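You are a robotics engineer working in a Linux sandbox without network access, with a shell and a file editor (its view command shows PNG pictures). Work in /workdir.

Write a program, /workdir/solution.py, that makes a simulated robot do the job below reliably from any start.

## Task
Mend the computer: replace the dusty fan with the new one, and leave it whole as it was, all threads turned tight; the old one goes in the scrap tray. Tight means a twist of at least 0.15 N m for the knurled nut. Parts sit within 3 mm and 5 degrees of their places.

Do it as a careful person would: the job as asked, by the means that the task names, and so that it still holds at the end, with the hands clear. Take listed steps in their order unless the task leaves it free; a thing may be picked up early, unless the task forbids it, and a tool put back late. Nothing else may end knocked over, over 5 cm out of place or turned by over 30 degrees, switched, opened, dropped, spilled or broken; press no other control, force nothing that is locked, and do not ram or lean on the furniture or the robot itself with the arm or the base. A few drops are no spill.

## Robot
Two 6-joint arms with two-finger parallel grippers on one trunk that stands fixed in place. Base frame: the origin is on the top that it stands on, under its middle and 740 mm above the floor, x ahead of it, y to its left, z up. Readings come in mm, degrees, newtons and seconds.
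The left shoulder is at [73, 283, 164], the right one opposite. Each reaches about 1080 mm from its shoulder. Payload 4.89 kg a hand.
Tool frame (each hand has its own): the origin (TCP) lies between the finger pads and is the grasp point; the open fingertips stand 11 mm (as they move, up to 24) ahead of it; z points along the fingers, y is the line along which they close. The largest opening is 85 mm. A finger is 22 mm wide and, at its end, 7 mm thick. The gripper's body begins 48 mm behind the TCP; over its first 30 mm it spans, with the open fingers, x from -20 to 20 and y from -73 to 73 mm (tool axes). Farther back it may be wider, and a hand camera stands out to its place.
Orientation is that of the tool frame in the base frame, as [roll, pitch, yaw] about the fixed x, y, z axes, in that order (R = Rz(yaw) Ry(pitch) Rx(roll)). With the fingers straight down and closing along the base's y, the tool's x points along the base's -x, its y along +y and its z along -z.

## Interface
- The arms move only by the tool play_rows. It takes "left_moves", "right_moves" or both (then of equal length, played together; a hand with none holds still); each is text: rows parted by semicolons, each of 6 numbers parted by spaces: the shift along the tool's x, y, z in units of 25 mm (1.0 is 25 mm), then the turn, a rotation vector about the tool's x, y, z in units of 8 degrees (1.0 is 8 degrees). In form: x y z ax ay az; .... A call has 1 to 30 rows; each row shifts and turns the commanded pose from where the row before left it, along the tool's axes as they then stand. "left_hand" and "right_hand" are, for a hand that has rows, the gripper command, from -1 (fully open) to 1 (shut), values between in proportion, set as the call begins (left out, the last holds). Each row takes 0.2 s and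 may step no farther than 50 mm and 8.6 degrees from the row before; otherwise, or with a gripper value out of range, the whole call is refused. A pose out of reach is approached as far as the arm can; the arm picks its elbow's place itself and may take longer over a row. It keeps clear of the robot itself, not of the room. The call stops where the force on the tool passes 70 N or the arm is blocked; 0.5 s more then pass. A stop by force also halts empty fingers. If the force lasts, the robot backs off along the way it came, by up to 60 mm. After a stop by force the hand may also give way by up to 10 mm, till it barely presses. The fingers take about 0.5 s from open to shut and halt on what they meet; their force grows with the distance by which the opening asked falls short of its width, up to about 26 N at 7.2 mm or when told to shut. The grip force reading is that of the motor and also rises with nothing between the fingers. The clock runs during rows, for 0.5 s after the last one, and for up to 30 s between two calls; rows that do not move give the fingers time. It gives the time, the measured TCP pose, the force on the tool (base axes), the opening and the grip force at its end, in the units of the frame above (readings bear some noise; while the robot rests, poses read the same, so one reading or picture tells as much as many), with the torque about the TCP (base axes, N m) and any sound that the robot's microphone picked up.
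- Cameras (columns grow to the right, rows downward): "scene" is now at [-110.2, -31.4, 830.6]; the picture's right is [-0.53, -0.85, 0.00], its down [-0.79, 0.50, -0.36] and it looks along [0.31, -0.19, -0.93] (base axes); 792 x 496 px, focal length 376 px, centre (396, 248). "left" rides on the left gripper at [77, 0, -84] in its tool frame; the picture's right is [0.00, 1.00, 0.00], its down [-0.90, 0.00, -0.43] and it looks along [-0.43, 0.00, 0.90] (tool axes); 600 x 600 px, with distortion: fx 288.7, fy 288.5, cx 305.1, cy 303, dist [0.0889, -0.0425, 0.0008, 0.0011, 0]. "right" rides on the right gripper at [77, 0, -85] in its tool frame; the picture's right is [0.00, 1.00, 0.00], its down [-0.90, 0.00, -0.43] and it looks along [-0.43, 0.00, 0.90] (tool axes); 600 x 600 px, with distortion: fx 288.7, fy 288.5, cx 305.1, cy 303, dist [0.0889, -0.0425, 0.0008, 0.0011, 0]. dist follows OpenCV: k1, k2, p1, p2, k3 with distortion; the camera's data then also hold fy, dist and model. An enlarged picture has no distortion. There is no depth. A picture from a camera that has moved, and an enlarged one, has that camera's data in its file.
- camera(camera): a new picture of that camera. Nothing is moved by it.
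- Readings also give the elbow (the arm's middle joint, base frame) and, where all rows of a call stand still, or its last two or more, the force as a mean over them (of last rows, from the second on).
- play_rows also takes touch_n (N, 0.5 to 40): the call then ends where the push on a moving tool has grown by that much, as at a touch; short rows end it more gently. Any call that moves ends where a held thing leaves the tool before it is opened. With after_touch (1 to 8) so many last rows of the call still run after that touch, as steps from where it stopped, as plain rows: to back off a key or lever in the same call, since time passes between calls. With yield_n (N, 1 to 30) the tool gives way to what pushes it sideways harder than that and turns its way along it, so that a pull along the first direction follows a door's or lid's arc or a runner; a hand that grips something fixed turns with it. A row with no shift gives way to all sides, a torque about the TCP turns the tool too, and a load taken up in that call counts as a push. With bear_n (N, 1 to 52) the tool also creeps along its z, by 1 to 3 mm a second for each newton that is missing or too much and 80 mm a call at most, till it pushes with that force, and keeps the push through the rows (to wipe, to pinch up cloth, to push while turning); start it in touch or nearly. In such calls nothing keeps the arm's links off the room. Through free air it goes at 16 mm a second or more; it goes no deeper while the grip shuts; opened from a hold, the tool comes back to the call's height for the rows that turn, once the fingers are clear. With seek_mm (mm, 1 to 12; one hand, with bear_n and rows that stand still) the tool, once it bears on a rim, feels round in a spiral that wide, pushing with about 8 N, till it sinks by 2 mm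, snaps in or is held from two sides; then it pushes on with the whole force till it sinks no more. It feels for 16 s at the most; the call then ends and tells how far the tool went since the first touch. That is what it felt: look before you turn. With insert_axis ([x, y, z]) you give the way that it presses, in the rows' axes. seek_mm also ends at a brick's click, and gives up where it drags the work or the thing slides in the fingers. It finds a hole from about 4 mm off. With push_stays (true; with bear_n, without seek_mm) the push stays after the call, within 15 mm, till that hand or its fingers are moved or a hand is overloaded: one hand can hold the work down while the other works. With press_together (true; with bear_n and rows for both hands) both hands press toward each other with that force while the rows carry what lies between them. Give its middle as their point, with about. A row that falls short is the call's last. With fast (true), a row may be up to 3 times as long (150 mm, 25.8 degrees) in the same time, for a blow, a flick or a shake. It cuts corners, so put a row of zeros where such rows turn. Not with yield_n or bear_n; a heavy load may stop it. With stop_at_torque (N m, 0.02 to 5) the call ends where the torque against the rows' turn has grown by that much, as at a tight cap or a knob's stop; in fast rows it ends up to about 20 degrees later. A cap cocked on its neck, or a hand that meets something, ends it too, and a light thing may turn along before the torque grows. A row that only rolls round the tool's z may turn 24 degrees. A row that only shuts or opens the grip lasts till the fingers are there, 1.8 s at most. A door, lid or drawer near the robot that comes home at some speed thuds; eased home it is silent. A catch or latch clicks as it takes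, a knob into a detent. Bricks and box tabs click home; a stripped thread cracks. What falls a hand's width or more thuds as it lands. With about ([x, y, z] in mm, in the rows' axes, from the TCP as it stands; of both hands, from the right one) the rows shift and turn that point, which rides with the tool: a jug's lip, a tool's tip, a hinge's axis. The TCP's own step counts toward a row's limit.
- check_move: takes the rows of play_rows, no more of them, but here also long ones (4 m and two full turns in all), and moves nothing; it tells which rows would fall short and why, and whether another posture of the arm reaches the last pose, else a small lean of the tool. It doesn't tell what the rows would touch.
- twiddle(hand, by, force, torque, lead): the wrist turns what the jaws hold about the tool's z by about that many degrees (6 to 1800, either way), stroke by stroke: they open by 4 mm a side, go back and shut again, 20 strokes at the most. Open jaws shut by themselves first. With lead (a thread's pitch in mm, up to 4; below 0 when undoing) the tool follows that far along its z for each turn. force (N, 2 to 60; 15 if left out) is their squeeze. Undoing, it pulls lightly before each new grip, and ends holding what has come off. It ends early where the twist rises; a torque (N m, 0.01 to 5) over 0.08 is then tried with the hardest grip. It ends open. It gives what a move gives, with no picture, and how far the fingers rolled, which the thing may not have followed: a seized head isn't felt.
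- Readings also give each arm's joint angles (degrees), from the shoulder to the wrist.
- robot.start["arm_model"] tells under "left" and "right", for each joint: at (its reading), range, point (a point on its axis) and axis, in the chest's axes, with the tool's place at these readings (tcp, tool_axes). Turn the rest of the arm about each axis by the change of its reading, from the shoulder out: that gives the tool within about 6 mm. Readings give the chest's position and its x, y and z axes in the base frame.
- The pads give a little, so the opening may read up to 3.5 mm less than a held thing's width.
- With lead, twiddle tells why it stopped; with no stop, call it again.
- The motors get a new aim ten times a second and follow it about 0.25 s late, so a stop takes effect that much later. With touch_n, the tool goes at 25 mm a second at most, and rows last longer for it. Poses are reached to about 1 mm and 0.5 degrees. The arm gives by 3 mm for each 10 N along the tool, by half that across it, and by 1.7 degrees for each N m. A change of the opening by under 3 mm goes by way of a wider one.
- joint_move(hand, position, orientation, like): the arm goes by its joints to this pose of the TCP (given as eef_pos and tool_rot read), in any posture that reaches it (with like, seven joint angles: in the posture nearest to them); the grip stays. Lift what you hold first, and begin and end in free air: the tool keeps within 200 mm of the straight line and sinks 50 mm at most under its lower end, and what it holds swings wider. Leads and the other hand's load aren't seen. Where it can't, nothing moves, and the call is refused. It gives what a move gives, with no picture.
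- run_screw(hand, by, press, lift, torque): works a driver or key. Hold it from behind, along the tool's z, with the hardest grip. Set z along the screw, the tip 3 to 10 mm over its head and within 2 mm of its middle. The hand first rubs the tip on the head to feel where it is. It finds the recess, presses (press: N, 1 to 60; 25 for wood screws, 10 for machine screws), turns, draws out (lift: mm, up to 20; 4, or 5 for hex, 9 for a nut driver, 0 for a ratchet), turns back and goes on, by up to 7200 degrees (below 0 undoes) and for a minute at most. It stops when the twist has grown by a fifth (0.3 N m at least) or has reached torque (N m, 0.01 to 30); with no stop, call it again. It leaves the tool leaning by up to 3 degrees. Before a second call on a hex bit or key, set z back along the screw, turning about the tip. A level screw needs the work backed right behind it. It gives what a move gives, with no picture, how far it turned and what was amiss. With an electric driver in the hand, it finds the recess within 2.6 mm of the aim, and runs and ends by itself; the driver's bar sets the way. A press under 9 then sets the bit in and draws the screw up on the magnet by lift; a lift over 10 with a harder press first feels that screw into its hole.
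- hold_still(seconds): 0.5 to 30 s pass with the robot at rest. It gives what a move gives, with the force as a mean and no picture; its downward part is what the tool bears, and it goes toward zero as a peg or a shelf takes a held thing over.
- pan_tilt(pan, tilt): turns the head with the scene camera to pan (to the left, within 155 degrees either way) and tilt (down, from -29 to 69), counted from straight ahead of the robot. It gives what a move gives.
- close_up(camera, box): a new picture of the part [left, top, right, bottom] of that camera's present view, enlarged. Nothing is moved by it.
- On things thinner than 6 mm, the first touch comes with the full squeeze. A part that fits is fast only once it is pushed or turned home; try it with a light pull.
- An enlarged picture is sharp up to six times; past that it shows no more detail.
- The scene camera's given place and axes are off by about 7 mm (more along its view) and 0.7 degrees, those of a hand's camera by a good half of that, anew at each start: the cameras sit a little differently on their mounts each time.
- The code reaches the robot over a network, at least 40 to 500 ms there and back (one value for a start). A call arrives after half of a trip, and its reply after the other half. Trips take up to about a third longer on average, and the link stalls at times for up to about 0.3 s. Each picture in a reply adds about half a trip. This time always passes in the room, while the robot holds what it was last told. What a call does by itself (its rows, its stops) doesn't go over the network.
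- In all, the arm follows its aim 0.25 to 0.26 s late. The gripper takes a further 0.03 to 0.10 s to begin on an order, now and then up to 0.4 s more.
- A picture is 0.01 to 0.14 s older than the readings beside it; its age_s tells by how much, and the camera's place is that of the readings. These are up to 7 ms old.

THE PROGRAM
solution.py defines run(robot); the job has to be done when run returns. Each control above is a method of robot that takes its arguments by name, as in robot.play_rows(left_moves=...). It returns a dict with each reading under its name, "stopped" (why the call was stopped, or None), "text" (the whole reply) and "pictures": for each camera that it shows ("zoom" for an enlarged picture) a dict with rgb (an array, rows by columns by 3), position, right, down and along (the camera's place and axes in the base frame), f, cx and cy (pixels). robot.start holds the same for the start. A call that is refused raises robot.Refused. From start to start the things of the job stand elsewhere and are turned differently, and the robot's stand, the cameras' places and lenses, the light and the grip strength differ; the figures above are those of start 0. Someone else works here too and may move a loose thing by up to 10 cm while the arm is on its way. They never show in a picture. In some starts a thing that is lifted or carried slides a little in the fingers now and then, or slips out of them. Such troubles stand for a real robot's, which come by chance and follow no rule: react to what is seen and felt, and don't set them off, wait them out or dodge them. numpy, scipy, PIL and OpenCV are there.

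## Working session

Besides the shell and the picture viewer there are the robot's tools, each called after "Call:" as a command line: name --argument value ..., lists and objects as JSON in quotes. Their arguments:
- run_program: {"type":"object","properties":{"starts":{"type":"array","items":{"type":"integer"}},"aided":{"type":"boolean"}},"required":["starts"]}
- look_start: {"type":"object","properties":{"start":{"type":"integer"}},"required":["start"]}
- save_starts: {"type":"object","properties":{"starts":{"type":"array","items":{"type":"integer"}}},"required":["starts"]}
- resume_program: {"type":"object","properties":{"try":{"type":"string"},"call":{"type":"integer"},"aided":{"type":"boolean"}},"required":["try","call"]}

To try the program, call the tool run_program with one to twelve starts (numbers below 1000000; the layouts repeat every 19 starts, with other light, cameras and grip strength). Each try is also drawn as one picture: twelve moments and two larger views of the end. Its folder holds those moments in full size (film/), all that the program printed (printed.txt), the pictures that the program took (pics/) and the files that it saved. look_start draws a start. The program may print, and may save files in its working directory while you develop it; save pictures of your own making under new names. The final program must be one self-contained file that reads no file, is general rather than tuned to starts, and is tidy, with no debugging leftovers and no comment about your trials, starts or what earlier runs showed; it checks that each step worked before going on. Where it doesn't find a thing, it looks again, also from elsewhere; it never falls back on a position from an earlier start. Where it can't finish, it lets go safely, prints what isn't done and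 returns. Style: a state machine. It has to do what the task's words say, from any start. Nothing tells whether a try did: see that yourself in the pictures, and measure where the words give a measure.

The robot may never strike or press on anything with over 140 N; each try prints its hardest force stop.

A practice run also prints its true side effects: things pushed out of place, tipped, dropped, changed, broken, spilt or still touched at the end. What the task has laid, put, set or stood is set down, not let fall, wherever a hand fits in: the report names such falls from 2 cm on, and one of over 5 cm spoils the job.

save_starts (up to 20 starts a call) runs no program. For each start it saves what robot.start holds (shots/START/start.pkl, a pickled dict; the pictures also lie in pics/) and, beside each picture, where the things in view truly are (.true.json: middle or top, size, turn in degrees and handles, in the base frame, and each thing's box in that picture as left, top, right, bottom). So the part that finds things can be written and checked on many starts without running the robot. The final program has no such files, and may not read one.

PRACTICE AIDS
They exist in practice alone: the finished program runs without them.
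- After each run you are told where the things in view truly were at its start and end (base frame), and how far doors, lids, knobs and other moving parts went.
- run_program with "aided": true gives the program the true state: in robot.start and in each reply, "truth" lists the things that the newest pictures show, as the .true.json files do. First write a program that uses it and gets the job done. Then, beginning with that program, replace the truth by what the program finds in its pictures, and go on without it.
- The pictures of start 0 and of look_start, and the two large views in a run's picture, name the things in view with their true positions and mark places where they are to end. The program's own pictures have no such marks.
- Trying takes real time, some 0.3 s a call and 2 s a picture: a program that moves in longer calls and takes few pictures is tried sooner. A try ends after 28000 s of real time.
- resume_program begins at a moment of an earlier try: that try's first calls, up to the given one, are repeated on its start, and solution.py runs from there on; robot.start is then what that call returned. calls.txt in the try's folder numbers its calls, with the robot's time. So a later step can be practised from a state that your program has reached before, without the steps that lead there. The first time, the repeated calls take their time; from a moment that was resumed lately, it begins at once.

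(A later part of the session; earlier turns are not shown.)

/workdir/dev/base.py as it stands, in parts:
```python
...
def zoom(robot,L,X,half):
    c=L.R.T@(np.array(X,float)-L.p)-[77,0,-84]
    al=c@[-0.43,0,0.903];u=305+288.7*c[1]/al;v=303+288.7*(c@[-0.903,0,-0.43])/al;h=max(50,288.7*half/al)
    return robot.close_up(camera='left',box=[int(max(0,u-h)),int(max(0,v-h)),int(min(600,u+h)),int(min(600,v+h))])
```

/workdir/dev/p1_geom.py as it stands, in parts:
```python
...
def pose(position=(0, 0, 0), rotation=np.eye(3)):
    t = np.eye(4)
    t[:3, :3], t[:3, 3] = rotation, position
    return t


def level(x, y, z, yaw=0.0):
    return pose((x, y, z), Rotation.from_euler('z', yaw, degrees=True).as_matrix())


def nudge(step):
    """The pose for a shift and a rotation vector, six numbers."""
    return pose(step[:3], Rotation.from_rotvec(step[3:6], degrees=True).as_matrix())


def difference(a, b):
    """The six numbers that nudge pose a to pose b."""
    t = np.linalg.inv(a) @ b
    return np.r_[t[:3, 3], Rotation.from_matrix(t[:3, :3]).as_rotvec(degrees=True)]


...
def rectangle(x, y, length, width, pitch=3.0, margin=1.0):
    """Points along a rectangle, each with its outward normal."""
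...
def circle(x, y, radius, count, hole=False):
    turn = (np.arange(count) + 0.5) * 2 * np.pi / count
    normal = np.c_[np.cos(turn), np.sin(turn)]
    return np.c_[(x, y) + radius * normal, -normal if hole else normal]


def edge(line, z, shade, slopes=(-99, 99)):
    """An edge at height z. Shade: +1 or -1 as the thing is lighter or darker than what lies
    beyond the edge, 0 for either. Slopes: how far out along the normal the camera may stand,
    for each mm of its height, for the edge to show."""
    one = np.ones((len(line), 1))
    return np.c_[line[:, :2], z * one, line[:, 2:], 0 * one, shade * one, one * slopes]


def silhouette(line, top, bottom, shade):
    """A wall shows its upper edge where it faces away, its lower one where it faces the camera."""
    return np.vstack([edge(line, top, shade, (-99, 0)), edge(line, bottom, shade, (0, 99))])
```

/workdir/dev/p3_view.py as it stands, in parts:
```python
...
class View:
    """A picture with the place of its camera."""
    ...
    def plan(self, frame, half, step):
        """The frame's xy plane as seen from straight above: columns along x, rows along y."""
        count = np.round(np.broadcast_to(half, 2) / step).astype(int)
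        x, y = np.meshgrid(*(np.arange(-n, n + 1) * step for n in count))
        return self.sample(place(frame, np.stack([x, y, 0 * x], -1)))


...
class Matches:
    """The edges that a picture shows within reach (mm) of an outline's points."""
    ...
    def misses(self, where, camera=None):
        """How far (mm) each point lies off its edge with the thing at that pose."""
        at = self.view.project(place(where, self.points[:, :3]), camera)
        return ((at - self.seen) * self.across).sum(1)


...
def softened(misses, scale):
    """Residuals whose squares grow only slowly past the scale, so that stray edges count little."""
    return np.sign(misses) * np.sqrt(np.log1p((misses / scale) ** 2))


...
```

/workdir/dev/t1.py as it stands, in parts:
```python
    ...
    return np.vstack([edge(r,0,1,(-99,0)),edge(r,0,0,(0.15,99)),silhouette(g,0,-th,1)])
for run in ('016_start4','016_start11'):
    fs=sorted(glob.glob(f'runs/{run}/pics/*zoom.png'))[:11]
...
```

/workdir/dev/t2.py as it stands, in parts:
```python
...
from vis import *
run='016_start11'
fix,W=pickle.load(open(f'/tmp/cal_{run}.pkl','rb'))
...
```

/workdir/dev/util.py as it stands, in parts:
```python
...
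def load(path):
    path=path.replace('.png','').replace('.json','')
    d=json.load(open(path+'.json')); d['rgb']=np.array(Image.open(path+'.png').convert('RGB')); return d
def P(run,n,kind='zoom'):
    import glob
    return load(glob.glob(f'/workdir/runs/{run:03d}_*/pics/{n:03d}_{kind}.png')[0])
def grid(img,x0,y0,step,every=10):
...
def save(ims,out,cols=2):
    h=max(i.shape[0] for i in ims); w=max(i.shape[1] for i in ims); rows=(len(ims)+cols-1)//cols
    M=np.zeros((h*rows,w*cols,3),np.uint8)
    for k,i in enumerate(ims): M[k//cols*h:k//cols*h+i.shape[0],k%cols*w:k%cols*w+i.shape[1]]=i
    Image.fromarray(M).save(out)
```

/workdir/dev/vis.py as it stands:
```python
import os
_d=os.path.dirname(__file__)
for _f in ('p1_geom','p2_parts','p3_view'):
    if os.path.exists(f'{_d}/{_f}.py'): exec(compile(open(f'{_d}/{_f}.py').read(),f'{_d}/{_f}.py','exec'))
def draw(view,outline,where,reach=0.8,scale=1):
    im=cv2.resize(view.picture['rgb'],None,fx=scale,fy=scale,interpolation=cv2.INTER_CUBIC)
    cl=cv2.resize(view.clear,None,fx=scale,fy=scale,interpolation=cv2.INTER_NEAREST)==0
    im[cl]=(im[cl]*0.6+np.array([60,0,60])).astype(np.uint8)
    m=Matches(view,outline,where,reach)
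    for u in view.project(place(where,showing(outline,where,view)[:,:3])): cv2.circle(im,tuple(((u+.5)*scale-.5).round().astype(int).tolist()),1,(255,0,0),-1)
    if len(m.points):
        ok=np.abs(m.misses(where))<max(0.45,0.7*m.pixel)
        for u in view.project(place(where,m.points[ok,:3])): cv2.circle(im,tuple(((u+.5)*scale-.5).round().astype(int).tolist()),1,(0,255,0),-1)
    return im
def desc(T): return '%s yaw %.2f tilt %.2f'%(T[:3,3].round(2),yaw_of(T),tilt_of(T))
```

View /tmp/m1.png

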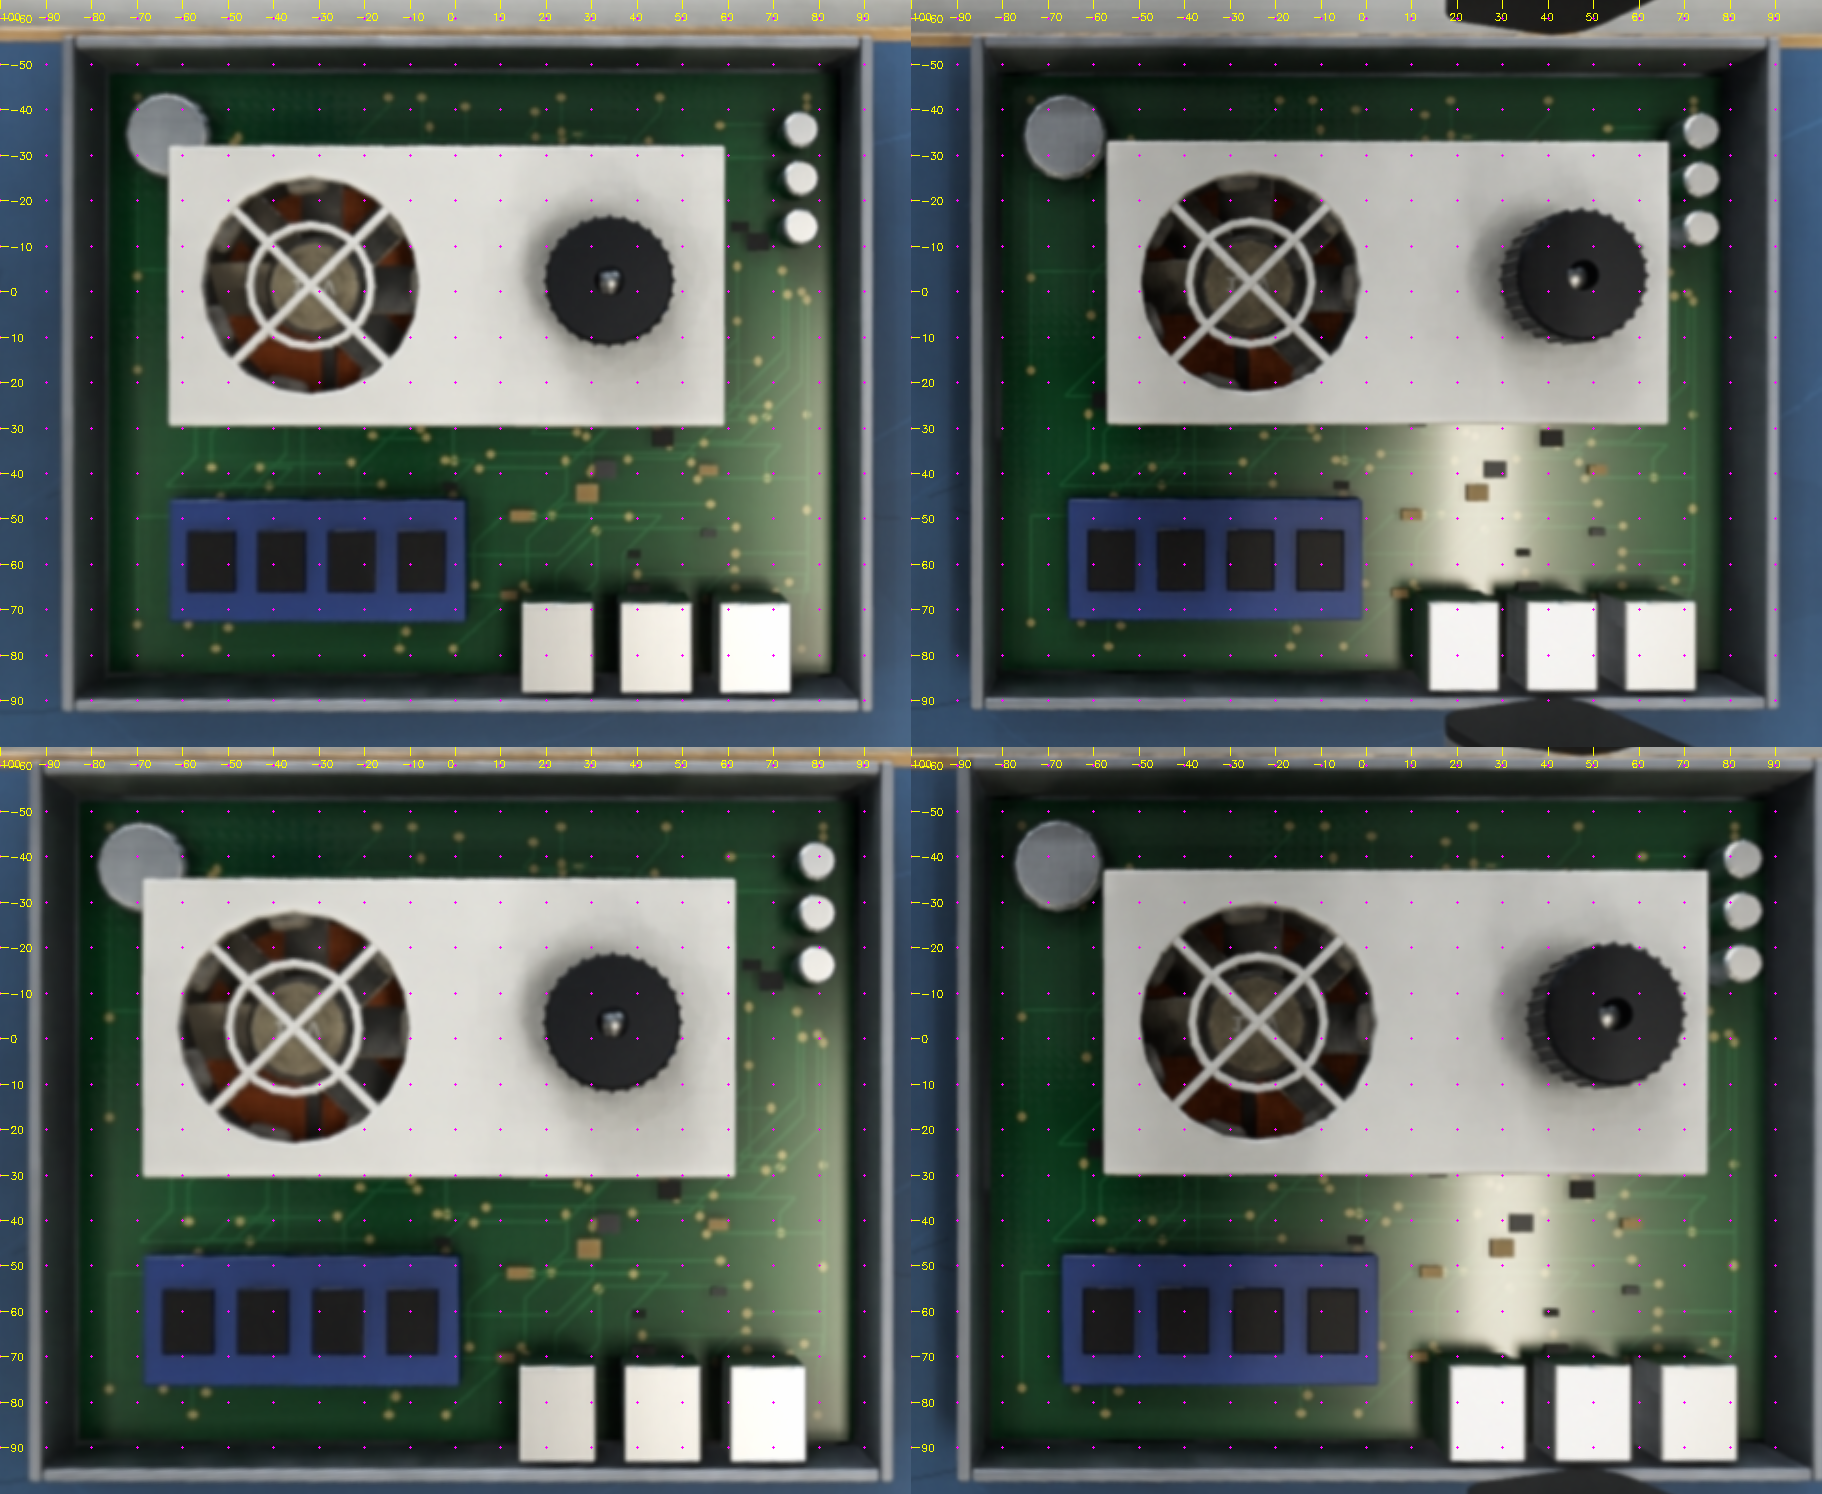

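```bash
cd /workdir && cat > dev/t3.py <<'E'
import sys,glob,time,pickle; sys.path.insert(0,'dev')
from util import *
from vis import *
D0=dict(L=112.5,W=56.5,gx=-27.55,gr=21.9,th=2.3,wb=-14,
 rx=2,ry=18,rl=180,rw=150,rt=2.5,rz=-21,
 px=44.5,py=78.5,pp=22,pl=16,pw=20,pz=-19,
 mx=-33,my=61,ml=68,mw=28,mz=-29.5,cp=16,cl=11,cw=14,cz=-28.5,
 bx=-67.5,by=-37,br=9.5,bz=-29, kx=78,ky=-26,kp=11,kr=4,kz=-24,
 nx=32,nr=12.2,nt=14,nb=4)
K=list(D0)
def rect(x,y,l,w,l0,w0,pitch=3,inward=False):
    r=rectangle(0,0,l0,w0,pitch,1.5); r[:,0]=x+r[:,0]*l/l0; r[:,1]=y+r[:,1]*w/w0
    if inward: r[:,2:]*=-1
    return r
def model(v):
    d=type('d',(),dict(zip(K,v)))
    r=rect(0,0,d.L,d.W,113,57); sides=r[r[:,2]<0.5]
    o=[edge(r,0,1,(-99,0)),edge(r,0,0,(0.15,99)),edge(sides,d.wb,1,(0.1,99)),silhouette(circle(d.gx,0,d.gr,36,True),0,-d.th,1)]
    o+=[edge(rect(d.rx,d.ry,d.rl,d.rw,180,150,6),d.rz,0,(-99,0)),edge(rect(d.rx,d.ry,d.rl-2*d.rt,d.rw-2*d.rt,180,150,6,True),d.rz,1)]
    o+=[edge(rect(d.px+k*d.pp,d.py,d.pl,d.pw,16,20,4),d.pz,1) for k in (-1,0,1)]
    o+=[edge(rect(d.mx,d.my,d.ml,d.mw,68,28,5),d.mz,0,(-99,0))]
    o+=[edge(rect(d.mx+k*d.cp,d.my,d.cl,d.cw,11,14,4),d.cz,-1,(-99,0.1)) for k in (-1.5,-.5,.5,1.5)]
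    o+=[edge(circle(d.bx,d.by,d.br,14),d.bz,1)]+[edge(circle(d.kx,d.ky+k*d.kp,d.kr,8),d.kz,1) for k in (-1,0,1)]
    o+=[silhouette(circle(d.nx,0,d.nr,48),d.nt,d.nb,-1)]
    o=np.vstack(o); return np.c_[o,np.arange(len(o))]
runs=('016_start4','016_start11')
VV=[[View(load(f)) for f in sorted(glob.glob(f'runs/{r}/pics/*zoom.png'))[:11]] for r in runs]
cal=[pickle.load(open(f'/tmp/cal_{r}.pkl','rb')) for r in runs]
x=np.r_[cal[0][0],np.zeros(6),cal[1][0],np.zeros(6),list(D0.values())]
for it,(reach,sc) in enumerate(((2.5,1),(1.5,.5),(1,.3),(.8,.15))):
    O=model(x[24:]); M=[]
    for j in (0,1):
        for v in VV[j]:
            v.camera=v.given@nudge(x[12*j:12*j+6]); M.append((j,Matches(v,O,cal[j][1]@nudge(x[12*j+6:12*j+12]),reach)))
    def res(x):
        O=model(x[24:]); out=[]; F=[nudge(x[12*j:12*j+6]) for j in (0,1)]; W=[cal[j][1]@nudge(x[12*j+6:12*j+12]) for j in (0,1)]
        for j,m in M:
            m.points[:,:3]=O[m.points[:,9].astype(int),:3]
            out.append(softened(m.misses(W[j],m.view.given@F[j]),sc))
        return np.concatenate(out)
    x=least_squares(res,x,max_nfev=12).x
    print(' '.join('%s=%.2f'%kv for kv in zip(K,x[24:])))
for j in (0,1):
    W=cal[j][1]@nudge(x[12*j+6:12*j+12]); print(x[12*j:12*j+6],desc(W)); pickle.dump((x[12*j:12*j+6],W),open(f'/tmp/cal_{runs[j]}.pkl','wb'))
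    for v in VV[j]:
        v.camera=v.given@nudge(x[12*j:12*j+6])
        w,s,n=fit(v,model(x[24:]),W,[9,9,9,3,3,3]); print('   ',difference(W,w),round(s,2))
save([draw(v,model(x[24:]),W) for v in VV[1][:9]],'/tmp/m1.png',3)
E
time python3 dev/t3.py
```

```text
L=112.62 W=56.63 gx=-27.58 gr=21.94 th=1.85 wb=-13.64 rx=2.48 ry=17.98 rl=179.74 rw=149.48 rt=2.43 rz=-19.97 px=44.45 py=78.92 pp=22.01 pl=15.57 pw=19.80 pz=-20.29 mx=-32.52 my=60.96 ml=67.63 mw=27.70 mz=-27.39 cp=15.99 cl=11.12 cw=14.15 cz=-26.35 bx=-67.31 by=-36.87 br=9.48 bz=-29.04 kx=77.29 ky=-26.09 kp=10.97 kr=3.69 kz=-23.47 nx=32.34 nr=12.19 nt=13.24 nb=5.97
L=112.58 W=56.62 gx=-27.55 gr=21.93 th=1.94 wb=-13.61 rx=2.45 ry=17.95 rl=179.62 rw=149.48 rt=2.52 rz=-19.62 px=44.42 py=78.91 pp=22.00 pl=15.56 pw=19.80 pz=-20.32 mx=-32.53 my=60.96 ml=67.55 mw=27.65 mz=-27.14 cp=15.99 cl=11.12 cw=14.14 cz=-26.24 bx=-67.23 by=-36.85 br=9.52 bz=-28.93 kx=77.28 ky=-26.09 kp=10.97 kr=3.73 kz=-23.64 nx=32.37 nr=12.25 nt=13.06 nb=6.02
L=112.59 W=56.62 gx=-27.55 gr=21.92 th=2.24 wb=-13.58 rx=2.44 ry=17.92 rl=179.62 rw=149.54 rt=2.54 rz=-19.59 px=44.41 py=78.91 pp=21.99 pl=15.56 pw=19.80 pz=-20.31 mx=-32.53 my=60.95 ml=67.58 mw=27.66 mz=-27.15 cp=15.99 cl=11.12 cw=14.13 cz=-26.21 bx=-67.20 by=-36.85 br=9.54 bz=-28.92 kx=77.24 ky=-26.08 kp=10.97 kr=3.75 kz=-23.62 nx=32.36 nr=12.26 nt=13.03 nb=6.05
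L=112.61 W=56.64 gx=-27.56 gr=21.89 th=2.35 wb=-13.51 rx=2.44 ry=17.91 rl=179.63 rw=149.59 rt=2.56 rz=-19.57 px=44.40 py=78.91 pp=21.99 pl=15.55 pw=19.81 pz=-20.26 mx=-32.53 my=60.96 ml=67.58 mw=27.66 mz=-27.15 cp=15.99 cl=11.13 cw=14.14 cz=-26.21 bx=-67.19 by=-36.82 br=9.56 bz=-28.89 kx=77.21 ky=-26.06 kp=10.97 kr=3.78 kz=-23.57 nx=32.35 nr=12.27 nt=13.03 nb=6.10
[-1.09 -0.01 -7.82 -0.22 -0.11  0.16] [194.77 131.95  54.36] yaw -89.93 tilt 0.04
    [-0.06 -0.02  0.13  0.01 -0.02 -0.01] 0.97
    [-0.09 -0.06  0.04  0.   -0.05  0.02] 0.95
    [ 0.   -0.    0.14 -0.07 -0.02 -0.02] 0.98
    [ 0.16  0.03 -0.15  0.01  0.01  0.01] 0.93
    [-0.07 -0.13 -0.13  0.01 -0.05  0.03] 0.96
    [ 0.02  0.07 -0.09  0.03 -0.06  0.02] 0.97
    [-0.06  0.06 -0.07  0.05 -0.02 -0.  ] 0.97
    [-0.01  0.15 -0.12 -0.   -0.01 -0.02] 0.93
    [ 0.09 -0.16 -0.04 -0.05  0.03  0.01] 0.95
    [-0.08  0.09  0.03  0.09  0.03  0.01] 0.97
    [ 0.09 -0.    0.17  0.    0.03 -0.  ] 0.95
[ 1.88 -1.52  1.22 -0.03  0.01 -0.06] [197.3  132.18  53.97] yaw -90.02 tilt 0.12
    [-0.1   0.04  0.   -0.02 -0.05 -0.04] 0.97
    [-0.12 -0.01  0.08  0.01 -0.05  0.01] 0.92
    [ 0.02  0.03 -0.07 -0.03 -0.03 -0.01] 0.97
    [ 0.04  0.01 -0.1  -0.02  0.    0.  ] 0.94
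    [ 0.06  0.01  0.04  0.04 -0.04  0.  ] 0.93
    [ 0.01  0.    0.13  0.07 -0.08  0.02] 0.97
    [-0.12  0.08 -0.14  0.03 -0.06  0.01] 0.97
    [ 0.   -0.04 -0.25 -0.02 -0.06 -0.01] 0.92
    [ 0.1  -0.02 -0.19 -0.06 -0.01  0.01] 0.93
    [ 0.01  0.05 -0.02  0.07  0.01  0.02] 0.98
    [ 0.04 -0.04  0.2   0.01  0.02 -0.02] 0.96
real	0m21.147s
user	0m28.297s
sys	0m0.283s
```

View /tmp/m1.png

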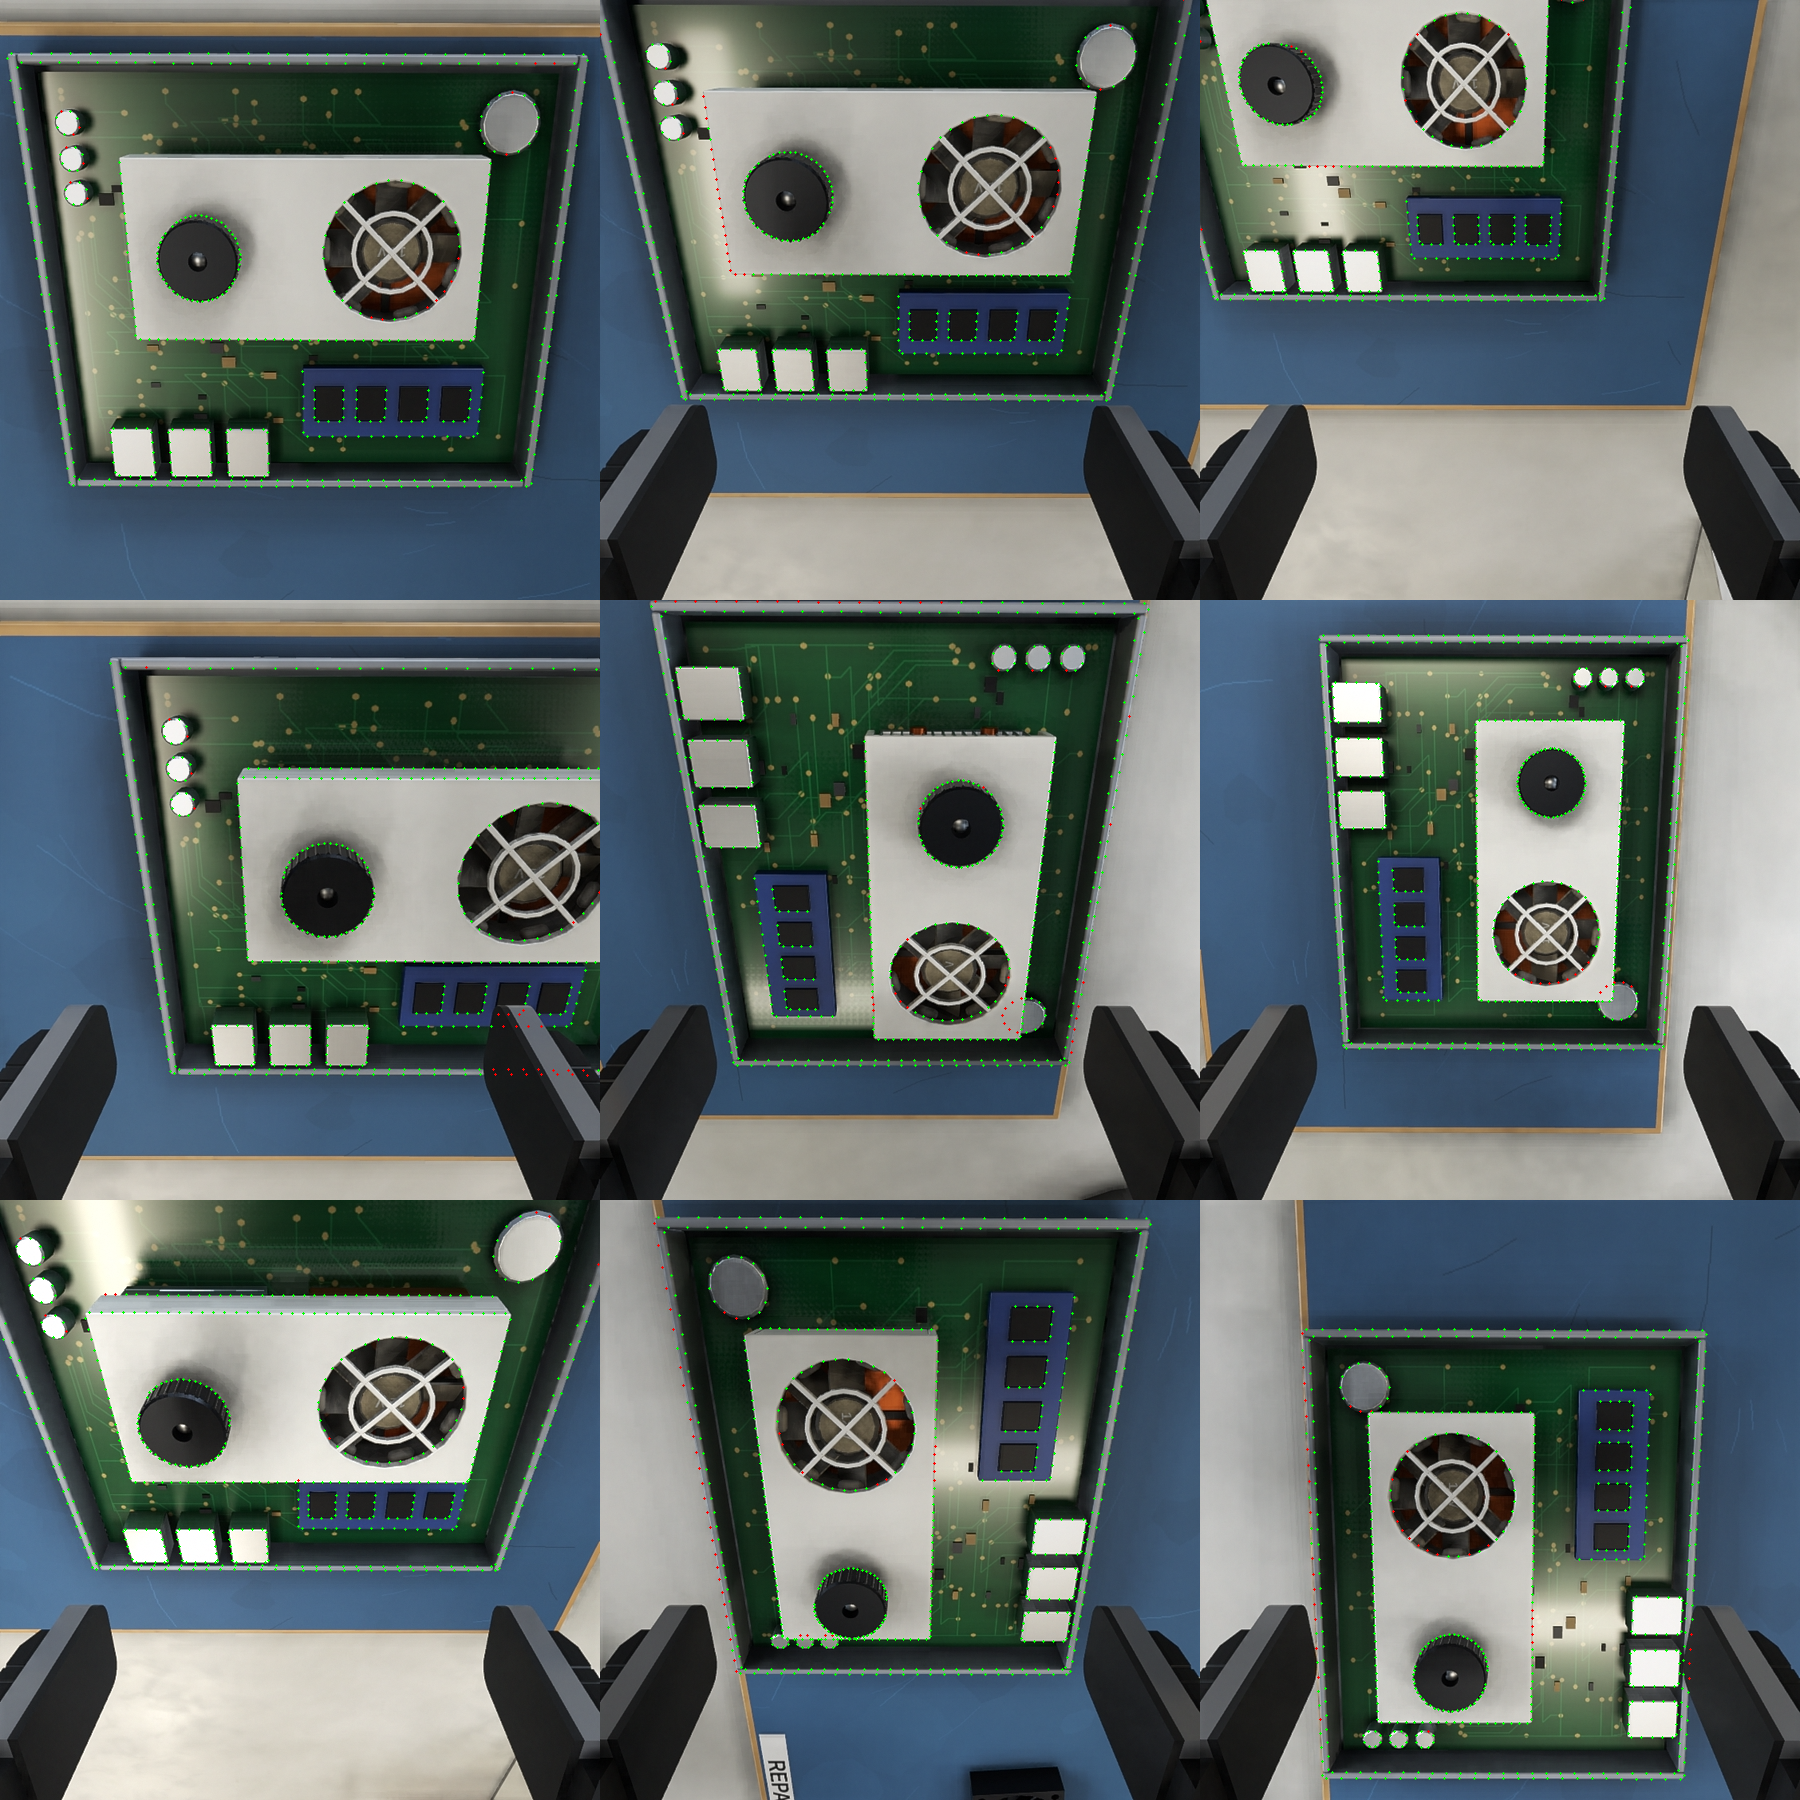

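```bash
cd /workdir && cat > dev/p2_parts.py <<'E'


# Each thing's frame has its origin in the middle of its top face. The computer's frame is that
# of the seated duct, with x pointing from the fan to the stud.

def computer_outline():
    rim_inside = rectangle(2.4, 17.9, 174.5, 144.5, 6, 2) * (1, 1, -1, -1)
    return np.vstack(
        [edge(rectangle(2.4, 17.9, 179.6, 149.6, 6, 2), -19.6, 0, (-99, 0)), edge(rim_inside, -19.6, 1),
         edge(rectangle(-32.5, 61, 67.6, 27.7, 5, 1.5), -27.15, 0, (-99, 0)),
         edge(circle(-67.2, -36.8, 9.55, 14), -28.9, 1)]
        + [edge(rectangle(44.4 + 22 * k, 78.9, 15.55, 19.8, 4, 1.5), -20.3, 1) for k in (-1, 0, 1)]
        + [edge(circle(77.2, -26.05 + 11 * k, 3.8, 8), -23.6, 1) for k in (-1, 0, 1)]
        + [edge(rectangle(-56.5 + 16 * k, 61, 11.1, 14.1, 4, 1.5), -26.2, -1, (-99, 0.1)) for k in range(4)])


def duct_outline():
    rim = rectangle(0, 0, 112.6, 56.6, 3, 1.5)
    return np.vstack([edge(rim, 0, 1, (-99, 0)), edge(rim, 0, 0, (0.15, 99)),
                      edge(rim[rim[:, 2] < 0.5], -13.6, 1, (0.1, 99)),
                      silhouette(circle(FAN_X, 0, 21.9, 48, hole=True), 0, -2.3, 1)])


def nut_outline():
    return silhouette(circle(0, 0, 12.25, 48), -0.8, -7.7, -1)


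FAN_X, STUD_X = -27.6, 32.4
E
cat > dev/t4.py <<'E'
import sys,glob,time,pickle; sys.path.insert(0,'dev')
from util import *
from vis import *
def shift(o,p): o=o.copy(); o[:,:3]+=p; return o
O=np.vstack([computer_outline(),duct_outline(),shift(nut_outline(),(STUD_X,0,13.8))])
V=[View(P(6,n)) for n in (4,8,11,15,18,22,26)]
W=level(246,132,53,-90)
M=[Matches(v,O,fit(v,O,W,[9,9,9,3,3,3],(6,4,3,1.5,.8))[0],0.8) for v in V]
x=np.zeros(12)
for sc in (3,.5,.2):
    x=least_squares(lambda x:np.concatenate([softened(m.misses(W@nudge(x[6:]),m.view.given@nudge(x[:6])),sc) for m in M]+[[x[8]*10]]),x).x
print(x[:6],desc(W@nudge(x[6:])))
pickle.dump((x[:6],W@nudge(x[6:])),open('/tmp/cal_006_start9.pkl','wb'))
F=nudge(x[:6]); ims=[]
for run,n in ((7,110),(7,138),(7,141),(7,167),(7,170),(7,176),(8,227)):
    v=View(P(run,n),F); w,s,k=fit(v,computer_outline(),level(247,132,53,-89.5),[5,5,.5,.2,.2,3]); print(n,desc(w),s,k)
    if n in (138,141,227): ims.append(grid(v.plan(w@pose((FAN_X,0,-3)),30,0.1)[0],-30,-30,0.1,5))
    if n in (167,170,176): ims.append(grid(v.plan(w@pose((FAN_X,0,-18)),30,0.1)[0],-30,-30,0.1,5))
save(ims,'/tmp/m1.png',3)
fix,_=pickle.load(open('/tmp/cal_016_start11.pkl','rb'))
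ims=[]
for f in sorted(glob.glob('runs/016_start11/pics/*zoom.png'))[12:14]:
    v=View(load(f),nudge(fix)); ims.append(grid(v.plan(level(279,-78,26,-85),30,0.1)[0],-30,-30,0.1,5))
for f in sorted(glob.glob('runs/016_start11/pics/*left.png'))[2:4]:
    v=View(load(f),nudge(fix)); ims.append(grid(v.plan(level(153,-229,27,-83),70,0.235)[0],-70,-70,0.235,10))
save(ims,'/tmp/m2.png',2)
E
python3 dev/t4.py
```

```text
[-6.83  0.21 -3.42  0.26  2.83 -6.49] [246.59 130.9   53.02] yaw -82.66 tilt 0.09
110 [247.15 131.54  52.68] yaw -88.48 tilt 0.11 0.21839080459770116 174
138 [246.87 132.38  52.58] yaw -88.68 tilt 0.18 0.18303571428571427 224
141 [246.9  132.74  53.42] yaw -88.89 tilt 0.13 0.23140495867768596 242
167 [246.69 133.28  53.15] yaw -89.29 tilt 0.30 0.27230046948356806 213
170 [247.22 132.17  52.55] yaw -87.99 tilt 0.10 0.18932038834951456 206
176 [246.82 131.96  52.44] yaw -87.82 tilt 0.03 0.22699386503067484 163
227 [247.69 131.43  53.12] yaw -89.16 tilt 0.12 0.2222222222222222 171
```

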